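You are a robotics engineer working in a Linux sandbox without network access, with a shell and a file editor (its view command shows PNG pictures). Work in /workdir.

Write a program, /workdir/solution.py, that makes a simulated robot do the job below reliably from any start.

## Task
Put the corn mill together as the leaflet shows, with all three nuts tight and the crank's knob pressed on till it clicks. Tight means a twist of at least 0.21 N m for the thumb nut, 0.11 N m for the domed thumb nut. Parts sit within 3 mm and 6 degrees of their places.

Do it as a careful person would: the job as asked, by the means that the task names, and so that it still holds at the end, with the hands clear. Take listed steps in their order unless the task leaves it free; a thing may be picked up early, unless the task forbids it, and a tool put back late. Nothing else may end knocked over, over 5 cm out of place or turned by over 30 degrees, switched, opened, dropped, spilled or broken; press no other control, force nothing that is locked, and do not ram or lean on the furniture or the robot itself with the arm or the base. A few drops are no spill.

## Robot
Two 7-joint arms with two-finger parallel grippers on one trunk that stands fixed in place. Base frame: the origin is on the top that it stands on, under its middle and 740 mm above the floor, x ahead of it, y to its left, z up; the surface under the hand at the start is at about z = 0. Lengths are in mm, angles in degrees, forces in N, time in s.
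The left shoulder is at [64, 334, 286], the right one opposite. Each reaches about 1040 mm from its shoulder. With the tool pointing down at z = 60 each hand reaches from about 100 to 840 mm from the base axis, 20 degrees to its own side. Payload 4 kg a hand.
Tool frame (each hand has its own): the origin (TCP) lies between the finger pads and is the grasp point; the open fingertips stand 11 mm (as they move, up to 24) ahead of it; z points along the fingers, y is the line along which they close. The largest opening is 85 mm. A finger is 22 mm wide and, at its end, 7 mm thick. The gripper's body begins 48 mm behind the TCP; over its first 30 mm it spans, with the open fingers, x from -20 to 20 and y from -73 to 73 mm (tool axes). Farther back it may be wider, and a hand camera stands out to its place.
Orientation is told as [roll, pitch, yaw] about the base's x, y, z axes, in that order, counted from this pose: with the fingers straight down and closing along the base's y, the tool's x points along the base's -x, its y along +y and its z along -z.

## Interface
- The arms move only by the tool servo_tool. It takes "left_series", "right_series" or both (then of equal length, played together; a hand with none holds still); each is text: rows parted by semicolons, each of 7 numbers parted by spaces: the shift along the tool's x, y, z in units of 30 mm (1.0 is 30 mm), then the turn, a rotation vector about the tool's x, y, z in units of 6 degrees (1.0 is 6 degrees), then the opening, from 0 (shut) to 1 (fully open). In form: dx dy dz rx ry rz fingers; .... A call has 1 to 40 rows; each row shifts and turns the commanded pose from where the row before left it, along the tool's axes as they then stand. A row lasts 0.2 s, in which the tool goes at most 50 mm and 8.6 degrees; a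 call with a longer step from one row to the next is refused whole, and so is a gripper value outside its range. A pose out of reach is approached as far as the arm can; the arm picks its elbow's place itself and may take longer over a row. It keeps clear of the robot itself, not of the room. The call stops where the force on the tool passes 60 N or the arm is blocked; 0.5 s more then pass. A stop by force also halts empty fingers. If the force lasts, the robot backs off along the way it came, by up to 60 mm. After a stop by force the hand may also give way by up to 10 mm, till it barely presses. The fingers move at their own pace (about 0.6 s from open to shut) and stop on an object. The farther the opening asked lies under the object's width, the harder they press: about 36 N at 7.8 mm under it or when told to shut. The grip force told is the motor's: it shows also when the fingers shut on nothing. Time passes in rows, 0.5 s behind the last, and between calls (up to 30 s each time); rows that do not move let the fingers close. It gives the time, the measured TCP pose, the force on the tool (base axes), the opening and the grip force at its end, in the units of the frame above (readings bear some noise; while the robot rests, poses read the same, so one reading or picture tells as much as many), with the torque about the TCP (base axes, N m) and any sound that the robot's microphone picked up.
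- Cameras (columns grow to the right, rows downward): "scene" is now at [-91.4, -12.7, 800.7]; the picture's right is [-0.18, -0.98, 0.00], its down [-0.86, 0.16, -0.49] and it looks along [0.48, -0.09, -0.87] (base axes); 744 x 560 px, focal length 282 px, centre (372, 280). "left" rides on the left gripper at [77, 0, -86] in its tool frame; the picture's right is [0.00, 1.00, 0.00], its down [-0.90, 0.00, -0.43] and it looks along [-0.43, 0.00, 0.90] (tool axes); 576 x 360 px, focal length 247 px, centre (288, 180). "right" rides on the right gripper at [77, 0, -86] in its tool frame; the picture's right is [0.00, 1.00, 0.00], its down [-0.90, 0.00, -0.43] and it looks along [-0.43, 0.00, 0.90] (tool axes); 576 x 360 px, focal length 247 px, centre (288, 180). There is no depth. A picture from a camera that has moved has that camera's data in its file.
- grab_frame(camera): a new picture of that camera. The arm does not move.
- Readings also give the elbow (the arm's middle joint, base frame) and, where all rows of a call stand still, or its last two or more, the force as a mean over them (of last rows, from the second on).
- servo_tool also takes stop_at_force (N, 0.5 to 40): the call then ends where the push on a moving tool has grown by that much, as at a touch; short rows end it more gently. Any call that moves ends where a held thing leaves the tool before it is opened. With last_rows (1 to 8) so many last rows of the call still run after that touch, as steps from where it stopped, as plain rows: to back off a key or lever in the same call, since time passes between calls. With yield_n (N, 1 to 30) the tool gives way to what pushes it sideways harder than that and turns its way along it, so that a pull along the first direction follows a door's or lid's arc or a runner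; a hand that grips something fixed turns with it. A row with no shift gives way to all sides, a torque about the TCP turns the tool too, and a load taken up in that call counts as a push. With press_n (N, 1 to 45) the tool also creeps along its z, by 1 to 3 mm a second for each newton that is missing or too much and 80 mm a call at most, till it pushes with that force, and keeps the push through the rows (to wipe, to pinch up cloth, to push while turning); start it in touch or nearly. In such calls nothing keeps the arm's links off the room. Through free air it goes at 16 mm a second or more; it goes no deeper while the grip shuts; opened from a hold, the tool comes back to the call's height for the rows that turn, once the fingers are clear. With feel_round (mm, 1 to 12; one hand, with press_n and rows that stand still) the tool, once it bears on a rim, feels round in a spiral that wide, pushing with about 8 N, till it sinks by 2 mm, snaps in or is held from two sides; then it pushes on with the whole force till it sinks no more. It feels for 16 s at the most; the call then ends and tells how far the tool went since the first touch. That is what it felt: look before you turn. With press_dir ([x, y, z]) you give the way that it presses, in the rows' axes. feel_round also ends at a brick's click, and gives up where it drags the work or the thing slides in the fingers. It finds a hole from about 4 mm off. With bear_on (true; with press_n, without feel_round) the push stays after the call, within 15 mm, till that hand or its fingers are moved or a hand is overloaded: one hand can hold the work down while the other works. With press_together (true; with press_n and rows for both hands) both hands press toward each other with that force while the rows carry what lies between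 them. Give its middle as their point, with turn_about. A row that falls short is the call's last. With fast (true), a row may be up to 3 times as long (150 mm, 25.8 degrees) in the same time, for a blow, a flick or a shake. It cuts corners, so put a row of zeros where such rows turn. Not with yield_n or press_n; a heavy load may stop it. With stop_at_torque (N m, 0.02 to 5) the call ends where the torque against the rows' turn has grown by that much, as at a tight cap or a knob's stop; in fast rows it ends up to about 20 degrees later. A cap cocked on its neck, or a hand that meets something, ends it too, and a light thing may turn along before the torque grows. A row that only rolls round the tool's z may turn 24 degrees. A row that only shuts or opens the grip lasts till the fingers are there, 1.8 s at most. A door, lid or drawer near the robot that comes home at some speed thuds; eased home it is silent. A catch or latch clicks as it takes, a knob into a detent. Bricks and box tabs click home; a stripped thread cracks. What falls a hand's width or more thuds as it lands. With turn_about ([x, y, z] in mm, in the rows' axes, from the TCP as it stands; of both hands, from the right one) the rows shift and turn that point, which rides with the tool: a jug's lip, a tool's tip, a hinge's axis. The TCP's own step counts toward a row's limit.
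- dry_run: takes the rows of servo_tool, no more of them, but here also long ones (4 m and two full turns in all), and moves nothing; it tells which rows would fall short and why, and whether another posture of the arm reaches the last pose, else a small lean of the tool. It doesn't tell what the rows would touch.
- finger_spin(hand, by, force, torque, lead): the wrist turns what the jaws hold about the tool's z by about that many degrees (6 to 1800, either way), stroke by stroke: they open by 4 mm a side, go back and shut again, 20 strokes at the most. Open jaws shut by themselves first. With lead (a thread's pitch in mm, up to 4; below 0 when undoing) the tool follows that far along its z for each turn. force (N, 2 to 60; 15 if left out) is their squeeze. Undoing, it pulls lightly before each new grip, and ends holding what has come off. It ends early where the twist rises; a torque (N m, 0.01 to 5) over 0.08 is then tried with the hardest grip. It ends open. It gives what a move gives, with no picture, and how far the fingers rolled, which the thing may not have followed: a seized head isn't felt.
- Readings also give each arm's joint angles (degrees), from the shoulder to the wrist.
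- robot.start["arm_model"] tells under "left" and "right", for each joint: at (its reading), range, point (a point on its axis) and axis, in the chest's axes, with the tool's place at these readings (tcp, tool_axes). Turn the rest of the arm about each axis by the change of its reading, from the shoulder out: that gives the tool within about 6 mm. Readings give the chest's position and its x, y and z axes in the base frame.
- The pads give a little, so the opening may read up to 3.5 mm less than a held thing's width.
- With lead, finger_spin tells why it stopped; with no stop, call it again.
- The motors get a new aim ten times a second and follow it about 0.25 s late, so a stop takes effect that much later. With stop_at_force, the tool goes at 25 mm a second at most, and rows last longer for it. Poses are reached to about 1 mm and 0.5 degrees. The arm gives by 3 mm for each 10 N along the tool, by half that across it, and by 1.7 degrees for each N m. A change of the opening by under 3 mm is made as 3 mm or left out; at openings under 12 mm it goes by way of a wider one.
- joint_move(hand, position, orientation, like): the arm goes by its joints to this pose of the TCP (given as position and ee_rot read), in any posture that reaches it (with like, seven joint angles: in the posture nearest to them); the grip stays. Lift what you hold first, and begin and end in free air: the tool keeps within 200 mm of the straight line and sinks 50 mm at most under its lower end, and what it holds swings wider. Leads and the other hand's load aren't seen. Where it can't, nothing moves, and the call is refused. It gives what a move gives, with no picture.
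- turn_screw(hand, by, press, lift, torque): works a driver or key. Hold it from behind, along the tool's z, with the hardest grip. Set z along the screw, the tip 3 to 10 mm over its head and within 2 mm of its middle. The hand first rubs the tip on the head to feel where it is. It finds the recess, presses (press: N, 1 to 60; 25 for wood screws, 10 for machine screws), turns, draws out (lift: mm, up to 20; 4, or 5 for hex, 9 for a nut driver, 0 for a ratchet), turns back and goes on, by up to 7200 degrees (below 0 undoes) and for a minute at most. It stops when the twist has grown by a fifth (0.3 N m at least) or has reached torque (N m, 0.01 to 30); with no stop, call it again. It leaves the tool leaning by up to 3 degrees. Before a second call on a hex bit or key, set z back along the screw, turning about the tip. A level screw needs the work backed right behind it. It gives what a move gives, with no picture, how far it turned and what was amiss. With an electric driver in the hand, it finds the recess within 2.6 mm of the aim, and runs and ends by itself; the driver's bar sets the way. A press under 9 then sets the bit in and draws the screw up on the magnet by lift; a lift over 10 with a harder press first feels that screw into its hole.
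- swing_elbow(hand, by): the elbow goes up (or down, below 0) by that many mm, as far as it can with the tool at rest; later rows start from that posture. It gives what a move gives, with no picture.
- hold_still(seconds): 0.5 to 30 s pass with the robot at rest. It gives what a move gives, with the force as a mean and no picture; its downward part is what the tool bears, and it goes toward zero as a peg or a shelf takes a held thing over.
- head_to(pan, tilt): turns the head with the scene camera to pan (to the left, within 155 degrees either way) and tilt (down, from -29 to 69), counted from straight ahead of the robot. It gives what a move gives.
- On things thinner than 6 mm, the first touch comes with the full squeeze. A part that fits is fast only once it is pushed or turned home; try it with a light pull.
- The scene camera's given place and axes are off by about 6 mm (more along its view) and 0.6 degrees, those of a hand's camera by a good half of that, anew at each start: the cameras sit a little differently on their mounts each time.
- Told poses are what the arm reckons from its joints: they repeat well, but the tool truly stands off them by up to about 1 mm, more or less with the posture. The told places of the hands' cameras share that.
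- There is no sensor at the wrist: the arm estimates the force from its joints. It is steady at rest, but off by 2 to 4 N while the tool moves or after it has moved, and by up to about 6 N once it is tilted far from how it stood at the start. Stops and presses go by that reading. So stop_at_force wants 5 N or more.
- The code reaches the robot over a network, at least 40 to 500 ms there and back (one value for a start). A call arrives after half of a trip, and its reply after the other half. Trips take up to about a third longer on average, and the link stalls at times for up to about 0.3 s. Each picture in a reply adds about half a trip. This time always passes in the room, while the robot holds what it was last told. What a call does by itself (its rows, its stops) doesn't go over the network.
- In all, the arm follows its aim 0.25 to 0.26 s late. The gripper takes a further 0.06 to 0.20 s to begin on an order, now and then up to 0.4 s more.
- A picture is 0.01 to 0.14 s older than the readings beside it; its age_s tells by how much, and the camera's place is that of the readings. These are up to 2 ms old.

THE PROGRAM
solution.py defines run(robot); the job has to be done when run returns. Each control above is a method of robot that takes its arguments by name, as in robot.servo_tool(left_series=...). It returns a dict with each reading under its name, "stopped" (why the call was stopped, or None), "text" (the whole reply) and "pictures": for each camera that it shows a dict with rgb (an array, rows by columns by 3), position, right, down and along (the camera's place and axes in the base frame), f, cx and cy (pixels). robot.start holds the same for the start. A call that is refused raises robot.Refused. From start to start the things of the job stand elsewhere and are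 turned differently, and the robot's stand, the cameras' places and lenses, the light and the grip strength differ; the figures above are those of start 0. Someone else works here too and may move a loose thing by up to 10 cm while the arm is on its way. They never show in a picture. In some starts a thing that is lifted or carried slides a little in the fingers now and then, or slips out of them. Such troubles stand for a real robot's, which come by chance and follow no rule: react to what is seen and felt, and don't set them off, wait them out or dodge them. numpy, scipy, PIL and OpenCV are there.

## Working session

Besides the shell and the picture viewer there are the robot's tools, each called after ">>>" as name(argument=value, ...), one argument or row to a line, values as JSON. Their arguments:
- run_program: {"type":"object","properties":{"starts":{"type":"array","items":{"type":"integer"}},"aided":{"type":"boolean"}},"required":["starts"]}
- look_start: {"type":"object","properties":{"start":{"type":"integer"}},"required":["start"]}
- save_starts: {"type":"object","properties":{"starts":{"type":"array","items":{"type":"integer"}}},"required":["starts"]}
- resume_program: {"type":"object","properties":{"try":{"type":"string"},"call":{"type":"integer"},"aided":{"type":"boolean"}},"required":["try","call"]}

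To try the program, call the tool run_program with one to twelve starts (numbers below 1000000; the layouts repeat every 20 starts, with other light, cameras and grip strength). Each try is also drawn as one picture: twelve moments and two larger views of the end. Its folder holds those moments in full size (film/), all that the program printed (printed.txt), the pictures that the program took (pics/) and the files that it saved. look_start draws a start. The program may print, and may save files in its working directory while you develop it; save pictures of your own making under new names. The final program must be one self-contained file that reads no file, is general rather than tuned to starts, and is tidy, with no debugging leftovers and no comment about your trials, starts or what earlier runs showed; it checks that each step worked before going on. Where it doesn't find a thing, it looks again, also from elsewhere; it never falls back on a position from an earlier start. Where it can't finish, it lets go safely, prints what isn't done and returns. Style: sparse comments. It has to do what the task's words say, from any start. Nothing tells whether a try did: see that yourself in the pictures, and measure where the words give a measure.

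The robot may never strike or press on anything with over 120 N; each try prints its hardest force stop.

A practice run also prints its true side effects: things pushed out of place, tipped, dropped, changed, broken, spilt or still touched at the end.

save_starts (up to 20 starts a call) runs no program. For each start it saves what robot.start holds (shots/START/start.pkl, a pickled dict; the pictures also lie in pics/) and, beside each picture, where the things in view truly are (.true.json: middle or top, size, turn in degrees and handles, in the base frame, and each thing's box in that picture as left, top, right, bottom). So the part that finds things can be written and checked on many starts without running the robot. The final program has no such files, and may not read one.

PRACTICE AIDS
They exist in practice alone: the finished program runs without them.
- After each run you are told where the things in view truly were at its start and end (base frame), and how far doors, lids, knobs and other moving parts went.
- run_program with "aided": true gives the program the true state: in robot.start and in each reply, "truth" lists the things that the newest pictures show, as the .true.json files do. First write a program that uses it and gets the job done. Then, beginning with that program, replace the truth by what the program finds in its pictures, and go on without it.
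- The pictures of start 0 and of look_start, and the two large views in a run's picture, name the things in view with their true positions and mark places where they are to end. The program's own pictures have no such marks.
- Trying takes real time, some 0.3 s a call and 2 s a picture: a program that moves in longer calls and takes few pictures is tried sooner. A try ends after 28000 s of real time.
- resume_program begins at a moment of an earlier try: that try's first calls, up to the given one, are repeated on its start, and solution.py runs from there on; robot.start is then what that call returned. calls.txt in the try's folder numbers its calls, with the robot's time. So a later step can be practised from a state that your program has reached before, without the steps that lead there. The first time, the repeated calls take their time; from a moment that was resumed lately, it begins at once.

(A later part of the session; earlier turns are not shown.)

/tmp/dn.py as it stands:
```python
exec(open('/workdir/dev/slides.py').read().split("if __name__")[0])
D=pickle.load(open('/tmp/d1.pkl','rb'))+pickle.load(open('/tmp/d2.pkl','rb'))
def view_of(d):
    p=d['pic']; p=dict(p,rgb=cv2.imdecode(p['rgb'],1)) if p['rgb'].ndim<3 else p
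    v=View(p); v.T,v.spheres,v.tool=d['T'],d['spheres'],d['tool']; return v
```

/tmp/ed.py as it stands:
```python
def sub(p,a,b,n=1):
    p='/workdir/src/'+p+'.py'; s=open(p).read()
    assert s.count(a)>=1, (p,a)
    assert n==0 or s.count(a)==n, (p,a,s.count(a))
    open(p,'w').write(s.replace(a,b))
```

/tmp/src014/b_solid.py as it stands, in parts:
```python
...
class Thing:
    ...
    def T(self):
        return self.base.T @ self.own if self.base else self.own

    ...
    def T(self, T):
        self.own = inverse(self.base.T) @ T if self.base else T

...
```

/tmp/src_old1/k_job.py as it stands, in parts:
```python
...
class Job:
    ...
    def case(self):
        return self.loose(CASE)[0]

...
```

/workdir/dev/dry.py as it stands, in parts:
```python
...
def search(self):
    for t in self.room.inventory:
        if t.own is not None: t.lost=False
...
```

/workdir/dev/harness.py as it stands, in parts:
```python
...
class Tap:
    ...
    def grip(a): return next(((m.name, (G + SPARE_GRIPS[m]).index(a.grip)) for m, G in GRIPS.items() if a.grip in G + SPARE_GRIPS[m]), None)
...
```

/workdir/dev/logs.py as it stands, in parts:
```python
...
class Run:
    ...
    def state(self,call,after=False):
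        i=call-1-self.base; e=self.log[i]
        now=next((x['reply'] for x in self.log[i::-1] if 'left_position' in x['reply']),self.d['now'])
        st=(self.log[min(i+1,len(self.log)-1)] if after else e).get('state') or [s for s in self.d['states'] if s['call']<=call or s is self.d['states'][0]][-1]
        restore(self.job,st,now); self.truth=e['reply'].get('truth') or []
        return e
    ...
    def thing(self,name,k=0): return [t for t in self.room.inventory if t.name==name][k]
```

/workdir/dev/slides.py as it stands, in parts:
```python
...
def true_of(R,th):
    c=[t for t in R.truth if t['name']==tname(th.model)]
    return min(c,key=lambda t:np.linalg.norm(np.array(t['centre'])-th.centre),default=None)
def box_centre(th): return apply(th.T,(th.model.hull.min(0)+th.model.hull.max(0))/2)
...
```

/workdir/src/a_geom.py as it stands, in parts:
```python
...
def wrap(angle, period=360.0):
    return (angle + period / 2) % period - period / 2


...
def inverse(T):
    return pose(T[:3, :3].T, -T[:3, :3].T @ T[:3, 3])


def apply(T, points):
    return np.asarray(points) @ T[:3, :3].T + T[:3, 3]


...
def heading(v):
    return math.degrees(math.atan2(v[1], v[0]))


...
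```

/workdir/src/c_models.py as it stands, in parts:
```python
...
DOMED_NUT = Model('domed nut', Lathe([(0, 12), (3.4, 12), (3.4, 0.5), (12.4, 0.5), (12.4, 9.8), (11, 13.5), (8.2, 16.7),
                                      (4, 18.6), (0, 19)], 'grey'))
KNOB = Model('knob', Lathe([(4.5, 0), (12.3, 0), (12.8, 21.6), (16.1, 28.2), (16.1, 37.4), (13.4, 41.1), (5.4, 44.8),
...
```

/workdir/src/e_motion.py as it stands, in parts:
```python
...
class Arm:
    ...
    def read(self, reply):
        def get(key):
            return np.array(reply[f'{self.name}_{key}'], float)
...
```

```bash
cd /workdir && grep -h "feel_round\|felt\|>> servo_tool" runs/01[679]*/notes.txt | sed 's/^\[[0-9]* [0-9]*s\] *//' | sed 's/[0-9.-]\+/N/g' | cut -c1-330 | sort | uniq -c | sort -rn | head -20; echo; for r in runs/019*; do awk '/=== step (9|10|13)$/{p=1} /=== step (11|14)$/{p=0} p&&/ (sink|feel|press) /' $r/notes.txt | cut -c1-130 | sed "s/^/${r: -2} /"; done | head -90
```

```text
    122 >> servo_tool hardest press of base, trunk or arm so far: N N | stops so far: N
     19 >> servo_tool heard: snap
     15 >> servo_tool heard: thud
     11 >> servo_tool stopped in row N (left hand): the held thing left the tool; the comman
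      7 >> servo_tool stopped in row N (right hand): the held thing left the tool; the comma
      6 >> servo_tool the left tool went since the first touch: [N, N, N]
      4 >> servo_tool the right tool went since the first touch: [N, N, N] | stopped in row N (right hand): it sank and bears again, or is held from two sides; the commanded pose is now the measured one
      3 >> servo_tool the right tool went since the first touch: [N, N, N]
      2 >> servo_tool the left upper arm leant on something, up to N N | hardest press of base, trunk or arm so far: N N | stops so far: N | stopped in row N (left hand): the arm was blocked (upper arm on something outside); the commanded pose is now the measured one
      2 >> servo_tool the left tool went since the first touch: [N, N, N] | stopped in row N (left hand): it sank and bears again, or is held from two sides; the commanded pose is now the measured one
      2 >> servo_tool heard: thud, thud
      1 >> servo_tool the left upper arm leant on something, up to N N | stops so far: N
      1 >> servo_tool the left upper arm leant on something, up to N N | hardest press of base, trunk or arm so far: N N | stops so far: N
      1 >> servo_tool stopped in row N (left hand): the held thing left the tool; the comma
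      1 >> servo_tool right hand out of reach, approached as far as the arm can: row N (row N: joint N, N at its end (N is at the shoulder); short by N mm and N degrees)
      1 >> servo_tool heard: thud | stopped in row N (right hand): the held thing left the tool; the commanded pose is now the measured one
      1 >> servo_tool heard: thud | stopped in row N (left hand): the held thing left the tool; the commanded pose is now the measured one
      1 >> servo_tool heard: snap | hardest press of base, trunk or arm so far: N N | stops so far: N

50 [299 715s] sink stopped in row 8 (right hand): the force on the tool changed by as muc [ 0.3  -0.68  0.5 ] [ 1.9 -1.1  1.5]
50 [300 717s] press [ 0.3  -0.68  0.5 ] [ 1.2 -2.3  6.9]
50 [365 982s] sink None [-0.15  0.51  0.4 ] [-0.3 -0.8  5.1]
50 [366 984s] press [-0.15  0.51  0.4 ] [-0.5 -1.   7.3]
50 [507 1402s] sink None [-0.37 -0.62  0.1 ] [-0.7 -1.2  3.2]
50 [508 1404s] press [-0.27 -0.62 -0.  ] [-0.9 -1.2  6.4]
51 [310 648s] sink stopped in row 8 (left hand): the force on the tool changed by as much [-0.09  0.03  4.2 ] [ 0.6  0.7 -0.4]
51 [311 655s] feel [-0.69  0.93  0.  ] [-0.2  1.6  1. ]
51 [312 656s] press [0. 0. 0.] [-1.3  2.8  7.2]
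51 [401 960s] sink stopped in row 8 (left hand): the force on the tool changed by as much [0.53 0.9  0.5 ] [ 0.8 -0.4  1.9]
51 [402 961s] press [0.53 0.9  0.5 ] [0.  2.4 7.6]
51 [570 1424s] sink None [0.62 0.   0.4 ] [ 1.7 -1.1  5. ]
51 [571 1426s] press [0.62 0.1  0.4 ] [ 1.5 -0.9  6.6]
52 [311 711s] sink None [1.26 0.37 0.  ] [2.5 1.1 1.4]
52 [312 713s] press [1.26 0.37 0.  ] [1.7 3.9 7.9]
52 [379 985s] sink stopped in row 8 (right hand): the force on the tool changed by as muc [-0.18 -0.34  0.2 ] [ 0.5 -0.7  1.7]
52 [380 987s] press [-0.18 -0.34  0.2 ] [-1.  -3.8  8.8]
52 [501 1372s] sink None [-0.27 -0.34 -1.81] [-0.3  0.9  0.5]
52 [502 1374s] press [ 0.03 -0.74 -1.91] [-0.7  1.4  7.1]
53 [405 980s] sink None [ 0.2  -0.32  0.3 ] [ 0.1 -2.3  4.1]
53 [406 982s] press [ 0.2  -0.32  0.3 ] [-0.7 -1.2  7.3]
53 [473 1252s] sink None [0.29 0.73 0.1 ] [0.3 2.6 2.9]
53 [474 1254s] press [0.29 0.63 0.  ] [-0.8  1.6  8. ]
53 [613 1670s] sink None [0.09 0.35 0.4 ] [-0.3  0.   4.6]
53 [614 1672s] press [0.09 0.35 0.4 ] [-0.7  0.3  7.4]
54 [352 805s] sink stopped in row 8 (right hand): the force on the tool changed by as muc [ 0.08 -0.82  0.1 ] [0.8 0.8 2.1]
54 [353 806s] press [ 0.08 -0.82  0.1 ] [-0.3  0.4  6.3]
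54 [422 1072s] sink None [-0.26 -0.12 -0.  ] [-0.5 -0.9  2.8]
54 [423 1073s] press [-0.26 -0.12 -0.  ] [-1.4 -1.6  6.2]
54 [590 1540s] sink None [ 0.07  0.14 -0.6 ] [ 1.7 -0.6  6. ]
54 [591 1542s] press [ 0.17 -0.06 -0.6 ] [ 1.3 -0.4  7.9]
55 [295 664s] sink stopped in row 8 (left hand): the force on the tool changed by as much [-0.24  0.2   0.3 ] [-1.3  0.4  1.5]
55 [296 666s] press [-0.14  0.2   0.3 ] [-1.6  1.9  8.6]
55 [361 932s] sink None [-0.15  0.38  0.4 ] [1.2 0.7 4.6]
55 [362 934s] press [-0.15  0.38  0.4 ] [0.9 0.  6.7]
55 [481 1306s] sink None [0.12 0.09 0.3 ] [2.2 0.7 4. ]
55 [482 1308s] press [0.42 0.49 0.2 ] [ 2.2 -0.6  8.2]
56 [331 713s] sink stopped in row 8 (left hand): the force on the tool changed by as much [-0.16 -0.7   0.2 ] [ 0.3 -0.7  0.2]
56 [332 714s] press [-0.26 -0.6   0.2 ] [-0.7 -1.2  6.7]
56 [397 959s] sink None [-0.05  0.17  0.2 ] [-0.1 -1.2  5.2]
56 [398 961s] press [-0.05  0.17  0.2 ] [-0.5 -1.5  6.6]
56 [520 1321s] sink None [ 0.32 -0.18  0.  ] [-0.1 -0.5  3.4]
56 [521 1323s] press [ 0.62 -0.38  0.  ] [-1.3  0.3  7.3]
57 [337 729s] sink None [0.41 0.66 0.7 ] [-1.5  0.6  6.2]
57 [338 730s] press [0.41 0.66 0.7 ] [-2.1  0.5  8.3]
57 [423 1011s] sink stopped in row 8 (right hand): the force on the tool changed by as muc [-0.13 -0.04  0.3 ] [-1.5  0.3  1.2]
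57 [424 1013s] press [ 0.07 -0.14  0.1 ] [-2.7 -0.6  8.4]
57 [568 1414s] sink None [0.27 0.16 0.2 ] [-1.4  0.7  3. ]
57 [569 1416s] press [ 0.47 -0.14  0.1 ] [-1.5  1.4  7.1]
58 [282 596s] sink None [-0.12  0.31  0.6 ] [-3.3  0.2  5.5]
58 [283 598s] press [-0.12  0.31  0.6 ] [-3.8 -0.2  7.8]
58 [369 894s] sink None [0.44 0.06 0.3 ] [-0.2  1.7  3. ]
58 [370 896s] press [0.44 0.06 0.3 ] [-1.4  2.6  7.4]
58 [509 1312s] sink None [ 0.13 -0.11  0.4 ] [-0.6  1.6  2.8]
58 [510 1314s] press [ 0.53 -0.91  0.3 ] [-1.3  2.3  7.7]
59 [285 656s] sink None [-0.22  0.12  0.1 ] [-0.9  0.4  5.2]
59 [286 658s] press [-0.22  0.12  0.1 ] [-1.4  0.9  7.2]
59 [353 937s] sink None [-0.07 -0.16  0.5 ] [ 0.3 -0.3  5.3]
59 [354 939s] press [-0.07 -0.16  0.5 ] [-0.3 -0.1  7.4]
59 [472 1323s] sink None [ 0.22 -0.23  0.2 ] [ 1.3 -0.4  4.8]
59 [473 1326s] press [ 0.62 -0.33  0.2 ] [ 0.  -0.6  8.8]
60 [338 698s] sink None [0.37 0.3  0.2 ] [ 0.  -0.3  4.5]
60 [339 699s] press [0.37 0.3  0.2 ] [-0.6 -0.8  6.6]
60 [424 981s] sink None [0.28 0.28 0.8 ] [ 0.3 -1.1  4.1]
60 [425 983s] press [0.28 0.28 0.8 ] [-1.  -1.8  8.2]
60 [564 1390s] sink None [ 0.05  0.12 -0.2 ] [ 0.1 -1.5  4.9]
60 [565 1392s] press [ 0.55  0.32 -0.1 ] [-0.7 -0.9  6.9]
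61 [372 920s] sink None [-0.82 -0.53  0.6 ] [-2.9  1.5  4. ]
61 [373 922s] press [-0.82 -0.53  0.6 ] [-3.6  2.3  7.4]
61 [439 1191s] sink stopped in row 8 (left hand): the force on the tool changed by as much [-0.3  -0.54  0.7 ] [-1.7  1.2 -0.1]
61 [440 1193s] press [-0.3  -0.44  0.7 ] [-2.4  1.3  7.8]
61 [663 1790s] sink None [0.19 0.4  0.3 ] [ 3.  -1.   5.6]
61 [664 1792s] press [0.39 0.5  0.3 ] [ 2.5 -1.4  7.8]
```

```bash
cd /workdir && for s in 53 57; do awk '/=== step 1$/{exit} p{print} /still lost/{p=1}' runs/019_start$s/notes.txt | grep -v glance | cut -c1-200; echo; done
```

```text
[34 99s] confirm case 0.69 0.96 [ 1.94 -1.62  0.  ] -0.1
[34 99s] label [-0.11 -0.48 -0.48]
[34 99s] reach for drawer left 0 2.02
[37 111s] confirm drawer 0.76 0.95 [ 1.12 -0.62  0.  ] 0.01
[37 111s] rivals [0.39 0.34 0.22]
[39 114s] confirm drawer 0.62 0.79 [-0.09 -0.22  0.  ] -0.15
[42 118s] gripped 8.0 7.8 34.2 [ 1.  -0.9  2.3]
[46 127s] in hand drawer 0.19 5.45 0.25
[46 127s] confirm case 0.56 0.62 [-0.03  0.59  0.  ] 0.01
[48 135s] in hand drawer 0.2 4.4 0.28
[48 135s] confirm case 0.54 0.3 [-0.58 -0.18  0.  ] 0.06
[51 139s] in hand drawer 0.28 9.66 0.43
[51 139s] confirm case 0.67 0.2 [-0.33  0.09  0.  ] 0.06
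[62 153s] TROUBLE the drawer does not enter
[65 162s] in hand drawer 0.37 0.6 0.38
[65 162s] confirm case 0.69 0.6 [-0.12  0.23  0.  ] -0.03
[67 170s] in hand drawer 0.37 0.76 0.41
[67 170s] confirm case 0.63 0.3 [0.25 0.05 0.  ] 0.06
[70 174s] in hand drawer 0.35 0.76 0.37
[70 174s] confirm case 0.64 0.22 [ 0.04 -0.09  0.  ] 0.02
[81 188s] TROUBLE the drawer does not enter
[84 203s] in hand drawer 0.22 3.0 0.26
[87 210s] let go drawer [ 0.    0.   -0.54] [ 3.  -2.1  7. ]
[95 222s] swept 126 2 0.0
[95 222s] found drawer 0.68 [195.18 113.99  21.8 ] 1.0 [(0.68, 'drawer', 4, -1.0), (0.48, 'drawer', 24, 1.0)]
[101 251s] found drawer 0.7 [195.59 114.03  21.8 ] 1.0 [(0.7, 'drawer', 0, 1.0), (0.5, 'drawer', 4, -1.0)]
[101 251s] still lost []
[101 251s] reach for drawer right 0 5.44
[105 293s] confirm drawer 0.79 0.96 [ 1.12 -0.8   0.  ] 0.09
[107 295s] confirm drawer 0.69 0.84 [-0.22  0.25  0.  ] 0.17
[110 300s] gripped 8.0 7.8 33.9 [-0.8  0.2  0.5]
[114 308s] in hand drawer 0.62 0.21 0.65
[114 308s] confirm case 0.67 0.66 [-1.7  -1.67  0.  ] -0.07
[116 316s] in hand drawer 0.62 0.24 0.65
[116 316s] confirm case 0.62 0.25 [0.68 0.18 0.  ] -0.51
[119 320s] in hand drawer 0.61 0.26 0.64
[119 320s] confirm case 0.6 0.19 [-0.53  0.04  0.  ] -0.09
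[122 328s] let go drawer [-1.    0.    2.49] [-1.1 -1.1 -0.5]
[128 338s] confirm case 0.65 0.76 [ 1.43 -0.18  0.  ] 0.07
[128 338s] drawer 31.3 0.58
[134 359s] pushed stopped in row 9 (right hand): the force on the tool changed by as muc 6.8 [-2.2  0.7 -0.7]
[139 369s] confirm case 0.64 0.64 [0.28 0.69 0.  ] 0.1
[139 369s] drawer 1.02 0.8

[34 96s] confirm case 0.75 1.0 [-0.48 -0.64  0.  ] -0.05
[34 96s] label [-0.45 -0.43 -0.45]
[36 106s] confirm case 0.74 0.97 [1.02 0.86 0.  ] -0.06
[36 106s] label [-0.08 -0.46 -0.45]
[36 106s] reach for drawer left 0 2.37
[39 116s] confirm drawer 0.78 1.0 [0.3  0.14 0.  ] 0.19
[39 116s] rivals [0.24 0.33 0.23]
[41 118s] confirm drawer 0.74 0.96 [0.14 0.27 0.  ] -0.08
[44 123s] gripped 8.0 7.8 28.7 [-0.6  0.6  0.2]
[48 130s] in hand drawer 0.32 0.64 0.37
[48 130s] confirm case 0.74 0.38 [-0.05 -0.29  0.  ] 0.04
[50 137s] in hand drawer 0.33 0.74 0.39
[50 137s] confirm case 0.65 0.22 [0.14 0.33 0.  ] 0.02
[53 141s] in hand drawer 0.33 0.73 0.4
[53 141s] confirm case 0.6 0.18 [0.03 0.19 0.  ] 0.06
[64 157s] TROUBLE the drawer does not enter
[67 166s] in hand drawer 0.27 1.14 0.38
[67 166s] confirm case 0.74 0.38 [-0.66 -0.52  0.  ] -0.04
[68 173s]    >> servo_tool stopped in row 13 (left hand): the held thing left the tool; the comma
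[68 173s] TROUBLE the drawer slipped out of the fingers
[73 184s] swept 89 1 4.5
[73 184s] found drawer 0.69 [ 285.64 -200.01   18.8 ] -1.0 [(0.66, 'drawer', 3, 1.0), (0.54, 'drawer', 24, 1.0)]
[78 202s] found drawer 0.73 [ 287.51 -199.4    21.8 ] 1.0 [(0.73, 'drawer', 0, 1.0), (0.59, 'drawer', 23, 1.0)]
[78 202s] still lost []
[78 202s] reach for drawer right 40 16.01
[83 246s] confirm drawer 0.67 1.0 [-0.11 -0.79  0.  ] 0.01
[85 248s] confirm drawer 0.59 0.96 [-0.28 -0.31  0.  ] -0.05
[88 252s] gripped 8.0 7.8 28.9 [-0.6  1.6 -1.3]
[92 256s] in hand drawer 0.58 -0.18 0.6
[92 256s] confirm case 0.63 0.47 [ 0.49 -0.97  0.  ] -0.01
[94 264s] in hand drawer 0.56 -0.0 0.56
[94 264s] confirm case 0.58 0.28 [ 0.73 -0.16  0.  ] -0.2
[97 267s] in hand drawer 0.55 0.16 0.55
[97 267s] confirm case 0.56 0.25 [ 0.52 -0.08  0.  ] -0.05
[100 275s] let go drawer [-0.65  0.    2.05] [-1.   0.9 -2.8]
[106 289s] confirm case 0.74 0.75 [-1.18  1.39  0.  ] 0.04
[106 289s] drawer 29.2 0.63
[113 308s] pushed stopped in row 8 (right hand): the force on the tool changed by as muc 4.95 [-2.2 -0.6  0.4]
[118 319s] confirm case 0.72 0.76 [-0.2   0.18  0.  ] 0.08
[118 319s] drawer 1.44 0.65
```

```bash
cd /workdir && cat > /tmp/a.py <<'E'
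exec(open('/workdir/dev/slides.py').read().split("if __name__")[0])
for name,rng in (('019_start53',range(38,100)),('019_start57',range(38,100))):
  R=Run(name); print(name)
  for c in rng:
    e=R.state(c,True); n=R.thing('drawer')
    if not isinstance(n.base,Arm): continue
    a=n.base; t=true_of(R,n)
    if not t: continue
    C=inverse(R.job.case.T); err=apply(inverse(a.T),t['centre'])-apply(inverse(a.T),box_centre(n))
    print(c,e['tool'][:6],'grip',a.grip.tilt,np.round(a.grip.T[:3,3]),'gap',a.gap,'truth in case',apply(C,t['centre']),'belief',apply(C,box_centre(n)),'err',err,'tilt',t['tilt'],'dyaw %.1f'%wrap(t['yaw']-heading(n.T[:,0])),t['foot_top_z'],(e['reply'].get('stopped') or '')[:30])
E
python /tmp/a.py
```

```text
019_start53
42 servo_ grip 0 [ 20. -42.  54.] gap 8.0 truth in case [ -45.89 -234.14   22.  ] belief [ -45.72 -234.     21.8 ] err [-0.08 -0.21 -0.2 ] tilt 0 dyaw 0.6 [0.0, 44.0] 
43 servo_ grip 0 [ 20. -42.  54.] gap 8.0 truth in case [ -45.89 -234.14   52.  ] belief [ -45.47 -234.13   51.9 ] err [ 0.14 -0.4  -0.1 ] tilt 0 dyaw -0.4 [30.0, 74.0] 
44 servo_ grip 0 [ 20. -42.  54.] gap 8.0 truth in case [ -51.15 -216.93   95.  ] belief [ -45.   -234.09  117.22] err [18.15  0.14 22.29] tilt 38 dyaw 1.6 [48.0, 142.0] 
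45 joint_ grip 0 [ 20. -42.  54.] gap 8.0 truth in case [  17.33 -136.43  191.  ] belief [  -0.56 -135.22  212.82] err [17.77  1.18 21.91] tilt 38 dyaw 1.7 [144.0, 238.0] 
46 grab_f grip 0 [ 20. -42.  54.] gap 8.0 truth in case [  17.86 -136.22  191.  ] belief [  -0.03 -135.02  212.82] err [17.77  1.18 21.91] tilt 38 dyaw 1.7 [144.0, 238.0] 
47 servo_ grip 0 [ 20. -42.  54.] gap 8.0 truth in case [  19.77 -135.64   44.  ] belief [   2.66 -134.39   65.61] err [16.89  1.25 21.79] tilt 36 dyaw 1.1 [-3.0, 90.0] 
48 grab_f grip 0 [ 20. -42.  54.] gap 8.0 truth in case [  19.28 -135.16   44.  ] belief [   2.17 -133.89   65.61] err [16.89  1.25 21.79] tilt 36 dyaw 1.1 [-3.0, 90.0] 
49 servo_ grip 0 [ 20. -42.  54.] gap 8.0 truth in case [  19.28 -135.16   44.  ] belief [   2.64 -134.25   65.14] err [16.46  0.89 21.29] tilt 35 dyaw 1.1 [-2.0, 89.0] 
50 servo_ grip 0 [ 20. -42.  54.] gap 8.0 truth in case [   6.64 -134.82   28.  ] belief [   2.44 -134.26   40.68] err [ 4.18  0.58 12.69] tilt 9 dyaw -0.0 [-1.0, 58.0] 
51 grab_f grip 0 [ 20. -42.  54.] gap 8.0 truth in case [   6.5  -134.49   28.  ] belief [   2.3  -133.9    31.02] err [4.2  0.58 3.03] tilt 9 dyaw -0.0 [-1.0, 58.0] 
52 servo_ grip 0 [ 20. -42.  54.] gap 8.0 truth in case [   3.92 -136.31   34.  ] belief [   0.12 -135.32   36.46] err [3.79 0.97 2.48] tilt 9 dyaw -0.0 [4.0, 63.0] 
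53 servo_ grip 0 [ 20. -42.  54.] gap 8.0 truth in case [   4.3  -134.11   34.  ] belief [  -0.18 -133.26   36.55] err [4.48 0.83 2.56] tilt 9 dyaw -0.1 [4.0, 64.0] stopped in row 4 (left hand): 
54 servo_ grip 0 [ 20. -42.  54.] gap 8.0 truth in case [   3.63 -135.36   35.  ] belief [  -0.29 -134.26   38.15] err [3.92 1.1  3.15] tilt 9 dyaw -0.2 [6.0, 64.0] 
55 servo_ grip 0 [ 20. -42.  54.] gap 8.0 truth in case [   3.05 -133.44   35.  ] belief [  -0.23 -133.17   38.07] err [3.27 0.27 3.08] tilt 9 dyaw -0.2 [6.0, 65.0] stopped in row 4 (left hand): 
56 servo_ grip 0 [ 20. -42.  54.] gap 8.0 truth in case [   4.59 -135.07   31.  ] belief [   0.46 -134.19   34.14] err [4.11 0.88 3.16] tilt 9 dyaw 0.1 [2.0, 60.0] 
57 servo_ grip 0 [ 20. -42.  54.] gap 8.0 truth in case [   4.3  -134.11   31.  ] belief [   0.98 -133.27   34.38] err [3.3  0.83 3.39] tilt 9 dyaw -0.0 [2.0, 61.0] stopped in row 3 (left hand): 
58 servo_ grip 0 [ 20. -42.  54.] gap 8.0 truth in case [   4.59 -135.07   33.  ] belief [   0.85 -134.56   36.48] err [3.72 0.49 3.5 ] tilt 9 dyaw -0.0 [4.0, 63.0] 
59 servo_ grip 0 [ 20. -42.  54.] gap 8.0 truth in case [   4.3  -134.11   33.  ] belief [   0.84 -133.13   35.86] err [3.45 0.96 2.88] tilt 9 dyaw -0.1 [3.0, 63.0] stopped in row 4 (left hand): 
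60 servo_ grip 0 [ 20. -42.  54.] gap 8.0 truth in case [   2.38 -134.69   34.  ] belief [  -1.08 -134.3    37.24] err [3.45 0.41 3.25] tilt 9 dyaw -0.2 [4.0, 63.0] 
61 servo_ grip 0 [ 20. -42.  54.] gap 8.0 truth in case [   2.09 -133.73   34.  ] belief [  -1.34 -133.18   37.09] err [3.42 0.56 3.1 ] tilt 9 dyaw -0.3 [4.0, 64.0] stopped in row 3 (left hand): 
62 servo_ grip 0 [ 20. -42.  54.] gap 8.0 truth in case [   3.34 -134.4    33.  ] belief [  -0.07 -133.56   35.64] err [3.4  0.84 2.64] tilt 9 dyaw -0.1 [3.0, 62.0] 
63 servo_ grip 0 [ 20. -42.  54.] gap 8.0 truth in case [   2.67 -135.64  223.  ] belief [  -1.5  -134.64  226.24] err [4.16 1.03 3.25] tilt 9 dyaw -0.2 [193.0, 253.0] 
64 joint_ grip 0 [ 20. -42.  54.] gap 8.0 truth in case [   3.92 -136.31  209.  ] belief [   0.34 -135.38  212.35] err [3.56 0.92 3.38] tilt 9 dyaw -0.2 [179.0, 240.0] 
65 grab_f grip 0 [ 20. -42.  54.] gap 8.0 truth in case [   4.17 -136.13  209.  ] belief [   0.59 -135.2   212.35] err [3.56 0.92 3.38] tilt 9 dyaw -0.2 [179.0, 239.0] 
66 servo_ grip 0 [ 20. -42.  54.] gap 8.0 truth in case [   3.21 -136.42   57.  ] belief [  -0.4  -135.4    60.35] err [3.59 1.01 3.38] tilt 9 dyaw -0.2 [26.0, 88.0] 
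67 grab_f grip 0 [ 20. -42.  54.] gap 8.0 truth in case [   3.2  -136.65   57.  ] belief [  -0.41 -135.62   60.35] err [3.59 1.01 3.38] tilt 9 dyaw -0.2 [27.0, 88.0] 
68 servo_ grip 0 [ 20. -42.  54.] gap 8.0 truth in case [   4.16 -136.36   57.  ] belief [  -0.25 -135.39   60.83] err [4.39 0.96 3.85] tilt 9 dyaw -0.2 [27.0, 88.0] 
69 servo_ grip 0 [ 20. -42.  54.] gap 8.0 truth in case [   4.16 -136.36   33.  ] belief [  -0.33 -135.18   36.15] err [4.48 1.17 3.18] tilt 9 dyaw -0.2 [2.0, 63.0] 
70 grab_f grip 0 [ 20. -42.  54.] gap 8.0 truth in case [   4.04 -136.42   33.  ] belief [  -0.45 -135.24   36.15] err [4.48 1.17 3.18] tilt 9 dyaw -0.2 [2.0, 64.0] 
71 servo_ grip 0 [ 20. -42.  54.] gap 8.0 truth in case [   4.04 -136.42   33.  ] belief [  -0.42 -135.26   36.53] err [4.45 1.15 3.56] tilt 9 dyaw -0.2 [3.0, 64.0] 
72 servo_ grip 0 [ 20. -42.  54.] gap 8.0 truth in case [   3.18 -133.55   33.  ] belief [  -0.86 -132.73   36.69] err [4.03 0.8  3.71] tilt 9 dyaw 0.8 [2.0, 64.0] stopped in row 4 (left hand): 
73 servo_ grip 0 [ 20. -42.  54.] gap 8.0 truth in case [   4.71 -135.18   34.  ] belief [   0.65 -134.5    37.9 ] err [4.06 0.69 3.9 ] tilt 9 dyaw -0.2 [4.0, 64.0] 
74 servo_ grip 0 [ 20. -42.  54.] gap 8.0 truth in case [   4.13 -133.26   34.  ] belief [   0.41 -132.78   37.81] err [3.73 0.47 3.81] tilt 9 dyaw -0.2 [4.0, 65.0] stopped in row 4 (left hand): 
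75 servo_ grip 0 [ 20. -42.  54.] gap 8.0 truth in case [   3.75 -135.47   31.  ] belief [   0.28 -135.05   34.5 ] err [3.44 0.41 3.54] tilt 9 dyaw -0.2 [0.0, 62.0] 
76 servo_ grip 0 [ 20. -42.  54.] gap 8.0 truth in case [   4.13 -133.26   31.  ] belief [  -0.06 -132.85   34.06] err [4.18 0.41 3.08] tilt 9 dyaw 0.7 [0.0, 61.0] stopped in row 4 (left hand): 
77 servo_ grip 0 [ 20. -42.  54.] gap 8.0 truth in case [   5.67 -134.89   33.  ] belief [   1.33 -134.     36.73] err [4.32 0.89 3.75] tilt 9 dyaw -0.0 [3.0, 63.0] 
78 servo_ grip 0 [ 20. -42.  54.] gap 8.0 truth in case [   5.38 -133.93   33.  ] belief [   1.46 -132.76   35.98] err [3.91 1.16 3.  ] tilt 9 dyaw -0.1 [2.0, 63.0] stopped in row 4 (left hand): 
79 servo_ grip 0 [ 20. -42.  54.] gap 8.0 truth in case [   2.51 -134.8    33.  ] belief [  -0.97 -134.09   36.59] err [3.45 0.71 3.61] tilt 9 dyaw -0.0 [3.0, 64.0] 
80 servo_ grip 0 [ 20. -42.  54.] gap 8.0 truth in case [   3.18 -133.55   33.  ] belief [  -1.   -132.68   36.76] err [4.17 0.85 3.78] tilt 9 dyaw -0.0 [2.0, 64.0] stopped in row 4 (left hand): 
81 servo_ grip 0 [ 20. -42.  54.] gap 8.0 truth in case [   2.8  -135.76   33.  ] belief [  -1.08 -134.17   36.94] err [3.85 1.63 3.94] tilt 9 dyaw 0.5 [3.0, 64.0] 
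82 servo_ grip 0 [ 20. -42.  54.] gap 8.0 truth in case [   2.13 -137.    219.  ] belief [  -1.61 -135.77  222.53] err [3.71 1.26 3.54] tilt 9 dyaw 0.6 [188.0, 249.0] 
83 joint_ grip 0 [ 20. -42.  54.] gap 8.0 truth in case [-148.31 -275.37  110.  ] belief [-148.31 -280.49  116.54] err [4.86 1.46 6.58] tilt 12 dyaw 0.2 [76.0, 144.0] 
84 grab_f grip 0 [ 20. -42.  54.] gap 8.0 truth in case [-148.31 -275.37  110.  ] belief [-148.31 -280.49  116.54] err [4.86 1.46 6.58] tilt 12 dyaw 0.2 [76.0, 144.0] 
85 servo_ grip 0 [ 20. -42.  54.] gap 8.0 truth in case [-149.26 -275.66   51.  ] belief [-148.76 -280.73   56.94] err [4.96 0.96 5.98] tilt 12 dyaw 0.2 [17.0, 84.0] 
86 servo_ grip 0 [ 20. -42.  54.] gap 8.0 truth in case [-149.55 -274.71   29.  ] belief [-148.   -279.09   33.61] err [ 4.63 -0.23  4.63] tilt 10 dyaw 0.2 [-1.0, 60.0] 
019_start57
44 servo_ grip 0 [-20. -42.  54.] gap 8.0 truth in case [-234.24 -111.95   22.  ] belief [-234.41 -111.98   21.8 ] err [ 0.08  0.15 -0.2 ] tilt 0 dyaw 0.2 [0.0, 44.0] 
45 servo_ grip 0 [-20. -42.  54.] gap 8.0 truth in case [-235.22 -111.73   52.  ] belief [-235.26 -112.29   51.67] err [ 0.54 -0.12 -0.34] tilt 0 dyaw 0.3 [30.0, 74.0] 
46 servo_ grip 0 [-20. -42.  54.] gap 8.0 truth in case [-234.24 -111.95  117.  ] belief [-234.61 -111.92  117.09] err [0.08 0.36 0.09] tilt 0 dyaw 0.3 [95.0, 140.0] 
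47 joint_ grip 0 [-20. -42.  54.] gap 8.0 truth in case [  -0.53 -134.52  210.  ] belief [  -0.5  -134.22  212.23] err [-0.02  0.3   2.23] tilt 3 dyaw 0.2 [186.0, 235.0] 
48 grab_f grip 0 [-20. -42.  54.] gap 8.0 truth in case [  -0.91 -134.41  210.  ] belief [  -0.87 -134.11  212.23] err [-0.02  0.3   2.23] tilt 3 dyaw 0.2 [186.0, 235.0] 
49 servo_ grip 0 [-20. -42.  54.] gap 8.0 truth in case [   0.07 -134.63   58.  ] belief [   0.77 -134.99   60.23] err [-0.69 -0.36  2.24] tilt 3 dyaw 0.2 [33.0, 83.0] 
50 grab_f grip 0 [-20. -42.  54.] gap 8.0 truth in case [   0.32 -134.84   58.  ] belief [   1.02 -135.2    60.23] err [-0.69 -0.36  2.24] tilt 3 dyaw 0.2 [33.0, 83.0] 
51 servo_ grip 0 [-20. -42.  54.] gap 8.0 truth in case [   0.32 -134.84   58.  ] belief [   0.92 -135.18   60.33] err [-0.59 -0.34  2.33] tilt 3 dyaw 0.2 [34.0, 83.0] 
52 servo_ grip 0 [-20. -42.  54.] gap 8.0 truth in case [   0.32 -134.84   35.  ] belief [   0.46 -134.97   36.43] err [-0.13 -0.13  1.43] tilt 3 dyaw 0.2 [10.0, 59.0] 
53 grab_f grip 0 [-20. -42.  54.] gap 8.0 truth in case [   0.37 -134.91   35.  ] belief [   0.51 -135.04   36.43] err [-0.13 -0.13  1.43] tilt 3 dyaw 0.2 [10.0, 59.0] 
54 servo_ grip 0 [-20. -42.  54.] gap 8.0 truth in case [   0.37 -134.91   35.  ] belief [   0.51 -135.04   36.83] err [-0.13 -0.13  1.83] tilt 3 dyaw 0.2 [10.0, 60.0] 
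55 servo_ grip 0 [-20. -42.  54.] gap 8.0 truth in case [   0.4  -125.69   34.  ] belief [   0.81 -125.69   36.44] err [-0.4  -0.    2.44] tilt 3 dyaw -0.5 [9.0, 60.0] stopped in row 7 (left hand): 
56 servo_ grip 0 [-20. -42.  54.] gap 8.0 truth in case [  -0.6  -134.69   36.  ] belief [  -0.52 -134.25   37.79] err [-0.09  0.45  1.79] tilt 3 dyaw -0.0 [11.0, 60.0] 
57 servo_ grip 0 [-20. -42.  54.] gap 8.0 truth in case [  -0.79 -126.45   36.  ] belief [   0.07 -126.07   37.62] err [-0.87  0.39  1.62] tilt 3 dyaw 0.2 [11.0, 60.0] stopped in row 7 (left hand): 
58 servo_ grip 0 [-20. -42.  54.] gap 8.0 truth in case [  -0.38 -133.72   33.  ] belief [  -0.53 -133.78   34.87] err [ 0.14 -0.05  1.87] tilt 3 dyaw -0.0 [9.0, 57.0] 
59 servo_ grip 0 [-20. -42.  54.] gap 8.0 truth in case [  -0.57 -125.47   32.  ] belief [   0.05 -125.7    34.4 ] err [-0.62 -0.23  2.4 ] tilt 3 dyaw 0.3 [8.0, 57.0] stopped in row 7 (left hand): 
60 servo_ grip 0 [-20. -42.  54.] gap 8.0 truth in case [   0.59 -133.94   35.  ] belief [   1.31 -134.13   36.67] err [-0.72 -0.19  1.68] tilt 3 dyaw 0.3 [10.0, 59.0] 
61 servo_ grip 0 [-20. -42.  54.] gap 8.0 truth in case [   1.38 -125.91   35.  ] belief [   1.38 -125.67   36.7 ] err [0.01 0.23 1.7 ] tilt 3 dyaw -0.4 [9.0, 60.0] stopped in row 9 (left hand): 
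62 servo_ grip 0 [-20. -42.  54.] gap 8.0 truth in case [  -1.58 -134.47   34.  ] belief [  -1.55 -133.96   35.98] err [-0.02  0.53  1.97] tilt 3 dyaw 0.2 [9.0, 58.0] 
63 servo_ grip 0 [-20. -42.  54.] gap 8.0 truth in case [  -1.77 -126.23   34.  ] belief [  -1.14 -125.72   35.7 ] err [-0.63  0.52  1.7 ] tilt 3 dyaw 0.3 [9.0, 58.0] stopped in row 7 (left hand): 
64 servo_ grip 0 [-20. -42.  54.] gap 8.0 truth in case [  -0.38 -133.72   35.  ] belief [  -0.49 -133.88   37.38] err [ 0.11 -0.14  2.38] tilt 3 dyaw 0.1 [11.0, 60.0] 
65 servo_ grip 0 [-20. -42.  54.] gap 8.0 truth in case [   0.37 -134.91  221.  ] belief [   0.15 -135.12  223.2 ] err [ 0.23 -0.19  2.2 ] tilt 3 dyaw 0.2 [197.0, 246.0] 
66 joint_ grip 0 [-20. -42.  54.] gap 8.0 truth in case [  -0.83 -135.67  211.  ] belief [  -0.48 -135.39  212.76] err [-0.34  0.27  1.76] tilt 3 dyaw 0.2 [185.0, 236.0] 
67 grab_f grip 0 [-20. -42.  54.] gap 8.0 truth in case [  -1.1  -134.91  211.  ] belief [  -0.76 -134.63  212.76] err [-0.34  0.27  1.76] tilt 3 dyaw 0.2 [185.0, 236.0] 
88 servo_ grip 40 [-29. -42.  56.] gap 8.0 truth in case [  -4.47 -136.2    22.  ] belief [  -2.99 -136.82   21.8 ] err [ 1.02  0.56 -1.12] tilt 0 dyaw 0.5 [0.0, 44.0] 
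89 servo_ grip 40 [-29. -42.  56.] gap 8.0 truth in case [  -4.69 -137.18   52.  ] belief [  -3.72 -137.07   52.05] err [ 0.77 -0.14 -0.58] tilt 0 dyaw 0.5 [30.0, 74.0] 
90 servo_ grip 40 [-29. -42.  56.] gap 8.0 truth in case [  -5.67 -136.96  117.  ] belief [  -4.06 -137.48  116.69] err [ 1.05  0.46 -1.28] tilt 0 dyaw 0.6 [95.0, 139.0] 
91 joint_ grip 40 [-29. -42.  56.] gap 8.0 truth in case [  -1.1  -134.91  213.  ] belief [  -0.04 -135.11  212.96] err [ 0.79  0.2  -0.72] tilt 0 dyaw 0.4 [191.0, 235.0] 
92 grab_f grip 40 [-29. -42.  56.] gap 8.0 truth in case [  -2.14 -135.18  213.  ] belief [  -1.08 -135.38  212.96] err [ 0.79  0.2  -0.72] tilt 0 dyaw 0.4 [191.0, 235.0] 
93 servo_ grip 40 [-29. -42.  56.] gap 8.0 truth in case [  -1.92 -134.2    61.  ] belief [  -0.49 -134.59   60.56] err [ 0.81  0.39 -1.26] tilt 0 dyaw 0.4 [38.0, 83.0] 
94 grab_f grip 40 [-29. -42.  56.] gap 8.0 truth in case [  -1.78 -134.89   61.  ] belief [  -0.34 -135.27   60.56] err [ 0.81  0.39 -1.26] tilt 0 dyaw 0.4 [38.0, 83.0] 
95 servo_ grip 40 [-29. -42.  56.] gap 8.0 truth in case [  -1.56 -133.91   61.  ] belief [  -0.17 -134.49   60.46] err [ 0.71  0.58 -1.31] tilt 0 dyaw 0.4 [38.0, 83.0] 
96 servo_ grip 40 [-29. -42.  56.] gap 8.0 truth in case [  -1.56 -133.91   36.  ] belief [  -0.32 -134.25   36.06] err [ 0.98  0.35 -0.75] tilt 0 dyaw 0.4 [14.0, 58.0] 
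97 grab_f grip 40 [-29. -42.  56.] gap 8.0 truth in case [  -1.63 -134.4    36.  ] belief [  -0.39 -134.74   36.06] err [ 0.98  0.35 -0.75] tilt 0 dyaw 0.4 [14.0, 58.0] 
98 servo_ grip 40 [-29. -42.  56.] gap 8.0 truth in case [  -1.63 -134.4    36.  ] belief [  -0.49 -134.72   36.16] err [ 0.97  0.32 -0.62] tilt 0 dyaw 0.4 [14.0, 58.0] 
99 servo_ grip 40 [-29. -42.  56.] gap 8.0 truth in case [  -1.99 -112.82   36.  ] belief [  -0.62 -112.64   36.32] err [ 1.26 -0.17 -0.65] tilt 0 dyaw 0.4 [14.0, 59.0] 
```

```bash
cd /workdir && export OMP_NUM_THREADS=1 OPENBLAS_NUM_THREADS=1 && cat /tmp/ed.py && python - <<'E'
exec(open('/tmp/ed.py').read())
sub('c_models',"""(4, 18.6), (0, 19)], 'grey'))""","""(4, 18.6), (0, 19)], 'grey'), holes=[(0, 0, 9.9, 12.25)])""")
E
cat > /tmp/g.py <<'E'
exec(open('/workdir/dev/slides.py').read().split("if __name__")[0])
import re
for name in sys.argv[1:]:
    L=[l for l in open(f'/workdir/runs/{name}/notes.txt')]
    S=[(int(l[1:].split()[0]),re.search('the (.*) slipped',l).group(1)) for l in L if 'TROUBLE' in l and 'slipped' in l]
    if not S: continue
    R=Run(name)
    for c,nm in S:
        R.state(c); a=next(a for a in R.job.arms if a.load); m=a.load.model; p0=a.load.centre
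        k=c
        while True:
            R.state(k)
            if not any(x.load for x in R.job.arms): break
            k-=1
        R.state(k); src=R.job.arms[a.name=='right'].T[:3,3]
        e=R.state(c,True); th=next(t for t in R.room.inventory if t.model is m and t.lost); t=true_of(R,th)
        C=inverse(R.job.case.T)
        print(name,c,nm,e['tool'],'calls since grip',c-k,'dt %.0f'%(e['reply']['time']-R.log[k-1]['reply'].get('time',0)),'tool in case',apply(C,th.centre).round(),'landed',t and (apply(C,t['centre']).round(),t['tilt']),'from src %.0f'%(np.linalg.norm((np.array(t['centre'])-src)[:2]) if t else -1))
E
(python /tmp/g.py $(ls runs | grep -E '^019|^015') > /tmp/o1.txt & python /tmp/g.py $(ls runs | grep -E '^017|^016') > /tmp/o2.txt; wait); cat /tmp/o1.txt /tmp/o2.txt
```

```text
def sub(p,a,b,n=1):
    p='/workdir/src/'+p+'.py'; s=open(p).read()
    assert s.count(a)>=1, (p,a)
    assert n==0 or s.count(a)==n, (p,a,s.count(a))
    open(p,'w').write(s.replace(a,b))
015_start0 286 thumb nut joint_move calls since grip 3 dt 5 tool in case [ 96. 265. 117.] landed (array([115., 302.,   8.]), 180) from src 31
015_start18 341 thumb nut servo_tool calls since grip 1 dt 1 tool in case [328.  83.  38.] landed (array([331.,  83.,   8.]), 0) from src 3
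015_start2 68 drawer servo_tool calls since grip 5 dt 13 tool in case [  -0. -135.   76.] landed (array([  -1., -135.,   25.]), 4) from src 153
015_start2 166 cone burr servo_tool calls since grip 2 dt 3 tool in case [-331.  207.  111.] landed (array([-341.,  204.,   16.]), 0) from src 2
015_start5 243 bush joint_move calls since grip 4 dt 11 tool in case [ 54. 192. 323.] landed (array([ 20., 253.,  12.]), 180) from src 157
015_start7 148 spindle servo_tool calls since grip 2 dt 3 tool in case [-389.  -72.  179.] landed (array([-387.,  -73.,   84.]), 1) from src 2
015_start9 90 ring burr servo_tool calls since grip 2 dt 4 tool in case [-318.  202.  108.] landed (array([-300.,  210.,   13.]), 0) from src 25
015_start9 222 sleeve joint_move calls since grip 26 dt 92 tool in case [248. -42. 188.] landed (array([ 232., -150.,   27.]), 71) from src 517
015_start9 278 sleeve joint_move calls since grip 3 dt 6 tool in case [-199.    4.  194.] landed (array([-211.,    3.,   38.]), 0) from src 86
019_start51 510 domed nut servo_tool calls since grip 1 dt 1 tool in case [266.  19.  39.] landed (array([268.,  24.,  10.]), 0) from src 6
019_start53 151 ring burr joint_move calls since grip 3 dt 5 tool in case [-449. -164.  108.] landed (array([-485., -114.,   28.]), 90) from src 61
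019_start53 377 thumb nut servo_tool calls since grip 1 dt 1 tool in case [ 120. -120.   37.] landed (array([ 120., -119.,    8.]), 0) from src 1
019_start54 507 crank servo_tool calls since grip 1 dt 1 tool in case [ 172. -131.   47.] landed (array([ 173., -130.,   16.]), 0) from src 3
019_start57 68 drawer servo_tool calls since grip 24 dt 50 tool in case [  -0. -135.   68.] landed (array([  -4., -136.,   22.]), 0) from src 195
019_start57 130 ring burr servo_tool calls since grip 2 dt 3 tool in case [-535.    2.  108.] landed (array([-563.,    0.,   13.]), 0) from src 29
019_start57 639 knob servo_tool calls since grip 7 dt 13 tool in case [ 369. -244.   13.] landed (array([ 379., -340.,   15.]), 84) from src 90
019_start61 117 ring burr servo_tool calls since grip 2 dt 3 tool in case [137. 515. 108.] landed (array([136., 520.,  13.]), 0) from src 7
019_start61 269 bridge servo_tool calls since grip 2 dt 3 tool in case [  56. -338.  102.] landed (array([  57., -337.,    6.]), 0) from src 2
019_start61 342 thumb nut servo_tool calls since grip 2 dt 2 tool in case [-116.  159.   43.] landed (array([-117.,  163.,    8.]), 0) from src 5
019_start61 521 crank joint_move calls since grip 3 dt 6 tool in case [  48. -379.  196.] landed (array([  64., -293.,   11.]), 93) from src 224
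019_start61 611 domed nut joint_move calls since grip 3 dt 5 tool in case [-202. -343.  105.] landed (array([-211., -347.,   10.]), 0) from src 85
016_start10 157 thumb nut servo_tool calls since grip 1 dt 2 tool in case [-168.  150.   45.] landed (array([-170.,  151.,   15.]), 90) from src 16
016_start10 202 drawer servo_tool calls since grip 1 dt 2 tool in case [ 110. -172.   52.] landed (array([ 114., -168.,   22.]), 0) from src 44
016_start10 263 ring burr servo_tool calls since grip 1 dt 2 tool in case [  79. -503.   43.] landed (array([  80., -505.,   13.]), 0) from src 5
016_start11 442 sleeve servo_tool calls since grip 2 dt 2 tool in case [-199.   76.   74.] landed (array([-197.,   75.,   38.]), 0) from src 3
016_start12 86 crank joint_move calls since grip 3 dt 5 tool in case [ 319. -272.  258.] landed (array([ 477., -419.,   13.]), 104) from src 226
016_start12 122 domed nut joint_move calls since grip 3 dt 6 tool in case [  91. -146.  114.] landed (array([  44., -174.,   10.]), 0) from src 62
016_start12 199 thumb nut servo_tool calls since grip 1 dt 1 tool in case [-219.  -66.   38.] landed (array([-218.,  -68.,    8.]), 180) from src 11
016_start17 163 domed nut servo_tool calls since grip 1 dt 1 tool in case [ 161. -197.   40.] landed (array([ 157., -199.,   43.]), 98) from src 19
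016_start19 167 domed nut joint_move calls since grip 8 dt 22 tool in case [303. -17.  97.] landed (array([411., -50.,  13.]), 90) from src 316
016_start6 366 spindle joint_move calls since grip 6 dt 14 tool in case [-290.   19.  279.] landed (array([-206.,   77.,    7.]), 92) from src 430
016_start6 411 spindle servo_tool calls since grip 1 dt 1 tool in case [-205.   71.   38.] landed (array([-203.,   74.,    7.]), 92) from src 32
016_start6 483 cone burr servo_tool calls since grip 2 dt 3 tool in case [-544.  -12.  112.] landed (array([-497.,  -37.,   18.]), 166) from src 52
016_start6 576 sleeve servo_tool calls since grip 2 dt 2 tool in case [-286.   98.  128.] landed (array([-287.,   99.,   38.]), 0) from src 2
017_start40 294 thumb nut joint_move calls since grip 4 dt 5 tool in case [118. 167. 108.] landed (array([ 47., 128.,   8.]), 0) from src 156
017_start41 92 ring burr joint_move calls since grip 4 dt 9 tool in case [203. 266. 187.] landed (array([207., 286.,  13.]), 0) from src 237
017_start42 95 drawer servo_tool calls since grip 5 dt 13 tool in case [   1. -136.  113.] landed (array([   4., -137.,   22.]), 0) from src 156
017_start42 316 bush joint_move calls since grip 3 dt 6 tool in case [ -20. -148.  169.] landed (array([ -20., -153.,   12.]), 1) from src 127
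017_start42 477 crank joint_move calls since grip 3 dt 6 tool in case [250. -72. 142.] landed (array([253., -78.,  16.]), 0) from src 48
017_start42 500 crank servo_tool calls since grip 1 dt 2 tool in case [254. -77.  47.] landed (array([253., -78.,  16.]), 0) from src 4
017_start42 569 domed nut servo_tool calls since grip 2 dt 3 tool in case [ 205. -154.  105.] landed (array([ 179., -192.,   12.]), 110) from src 46
017_start42 592 domed nut servo_tool calls since grip 2 dt 2 tool in case [ 187. -178.   45.] landed (array([ 188., -179.,   10.]), 175) from src 2
```

```bash
cd /workdir && export OMP_NUM_THREADS=1 OPENBLAS_NUM_THREADS=1 && cat /tmp/t_search.py; cat > /tmp/h.py <<'E'
exec(open('/workdir/dev/slides.py').read().split("if __name__")[0])
out=[]
for name in sys.argv[1:]:
    R=Run(name)
    for i,e in enumerate(R.log):
        if e['tool']=='finger_spin':
            R.state(i); a=R.job.arms[e['args']['hand']=='right']
            if a.load: out.append((a.load.name[:5],round(float(a.T[2,3]-a.grip.T[2,3]-(209 if a.load.model is DOMED_NUT else 169.5)),1)))
for k in('thumb','domed'): print(k,sorted(v for n,v in out if n==k))
E
(python /tmp/h.py $(ls runs | grep -E '^019') > /tmp/o1.txt & python /tmp/h.py $(ls runs | grep -E '^017') > /tmp/o2.txt; wait); cat /tmp/o1.txt /tmp/o2.txt; python - <<'E'
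exec(open('/tmp/dn.py').read())
import collections
g=collections.defaultdict(list)
for d in D:
    if not d['held'] and d['t']['tilt']>10: g[d['run'],tuple(d['t']['centre']),d['t']['tilt']].append((d['call'],int(np.linalg.norm(d['T'][:3,3]-d['t']['centre']))))
for k,v in g.items(): print(k,v)
E
```

```text
exec(open('/workdir/dev/slides.py').read().split("if __name__")[0])
def note(*a): print(*[round(float(x),2) if isinstance(x,(float,np.floating)) else x for x in a])
for name,model,calls in (('015_start5',BUSH,(247,251,253,264,266)),('015_start7',SPINDLE,(153,155,157,160)),('015_start2',DRAWER,(71,72,73,76,78))):
    R=Run(name); calls=[c for c in calls if c in R.looks()]; views=[R.at(c) for c in calls]; R.state(calls[0]); sc=R.job.scout
    sc.cells=R.job.scout.cells
    it=iter([views[:2]]+[[]]*9); sc.sweep=lambda *a: next(it)
    more=iter(views[2:]); sc.look_closely=lambda *a: next(more,None)
    t0=time.time(); sc.search(); th=R.room.the(model); print(name,th.lost,th.centre,th.T[2,:3],sc.examined and 'examined',R.room.floor,time.time()-t0)
    if th.base is None and not th.lost:
        try: sc.cross_check(th,views[-1],sc.confirm(th,views[-1]))
        except Trouble as t: print(t)
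thumb [-0.2, -0.1, -0.1, 0.0, 0.0, 0.1, 0.1, 0.1, 0.1, 0.2, 0.3, 0.3, 0.3, 0.3, 0.3, 0.4, 0.4, 0.5, 0.5, 0.5, 0.6, 0.6, 0.7, 0.8]
domed [-0.0, 0.2, 0.2, 0.4, 0.4, 0.5, 0.5, 0.6, 0.7, 0.9, 1.0, 3.8]
thumb [-0.6, -0.3, -0.1, -0.1, -0.1, -0.1, 0.0, 0.0, 0.0, 0.0, 0.0, 0.1, 0.1, 0.1, 0.2, 0.2, 0.2, 0.4, 0.8, 0.8]
domed [-0.0, 0.3, 0.3, 0.7, 0.8, 0.8, 0.8, 0.9, 1.1, 1.4]
('016_start17', (267.0, -372.0, 13.0), 90) [(135, 317), (137, 345), (139, 219), (141, 215), (144, 176), (146, 137), (150, 393), (152, 218), (154, 215), (157, 178), (159, 139)]
('016_start17', (266.0, -352.0, 10.0), 180) [(168, 403), (170, 220), (172, 220), (176, 230), (178, 157)]
('016_start17', (279.0, -373.0, 13.0), 90) [(196, 397), (198, 217), (200, 215), (204, 228), (206, 154)]
('016_start17', (273.0, -376.0, 10.0), 180) [(224, 396), (226, 214), (228, 223), (232, 231), (234, 157)]
('016_start17', (274.0, -373.0, 13.0), 90) [(252, 395), (254, 216), (256, 216), (260, 228), (262, 154)]
('016_start17', (274.0, -376.0, 10.0), 180) [(280, 396), (282, 214), (284, 223), (288, 230), (290, 157)]
('016_start17', (278.0, -373.0, 13.0), 90) [(308, 396), (310, 218), (312, 215), (316, 227), (318, 154)]
('016_start17', (275.0, -376.0, 10.0), 180) [(336, 397), (338, 224), (340, 219), (367, 306), (376, 318), (382, 315), (391, 313), (483, 415), (494, 405), (496, 380), (504, 450), (506, 431), (554, 476), (699, 461), (701, 441)]
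('016_start19', (195.0, -404.0, 13.0), 90) [(178, 226), (180, 221), (208, 406), (211, 435)]
('016_start3', (497.0, -419.0, 13.0), 90) [(188, 350), (192, 213), (197, 217), (201, 214), (203, 155)]
('016_start3', (497.0, -405.0, 13.0), 90) [(219, 287), (221, 331), (223, 218), (225, 214), (228, 198), (230, 155)]
('017_start42', (220.0, -85.0, 11.0), 145) [(575, 399), (577, 217), (579, 215), (585, 213), (587, 149)]
('017_start42', (216.0, -84.0, 10.0), 180) [(597, 291), (600, 221), (602, 220), (608, 228), (610, 157)]
('017_start42', (220.0, -81.0, 13.0), 90) [(632, 289), (635, 222), (637, 217), (640, 182), (642, 137)]
```

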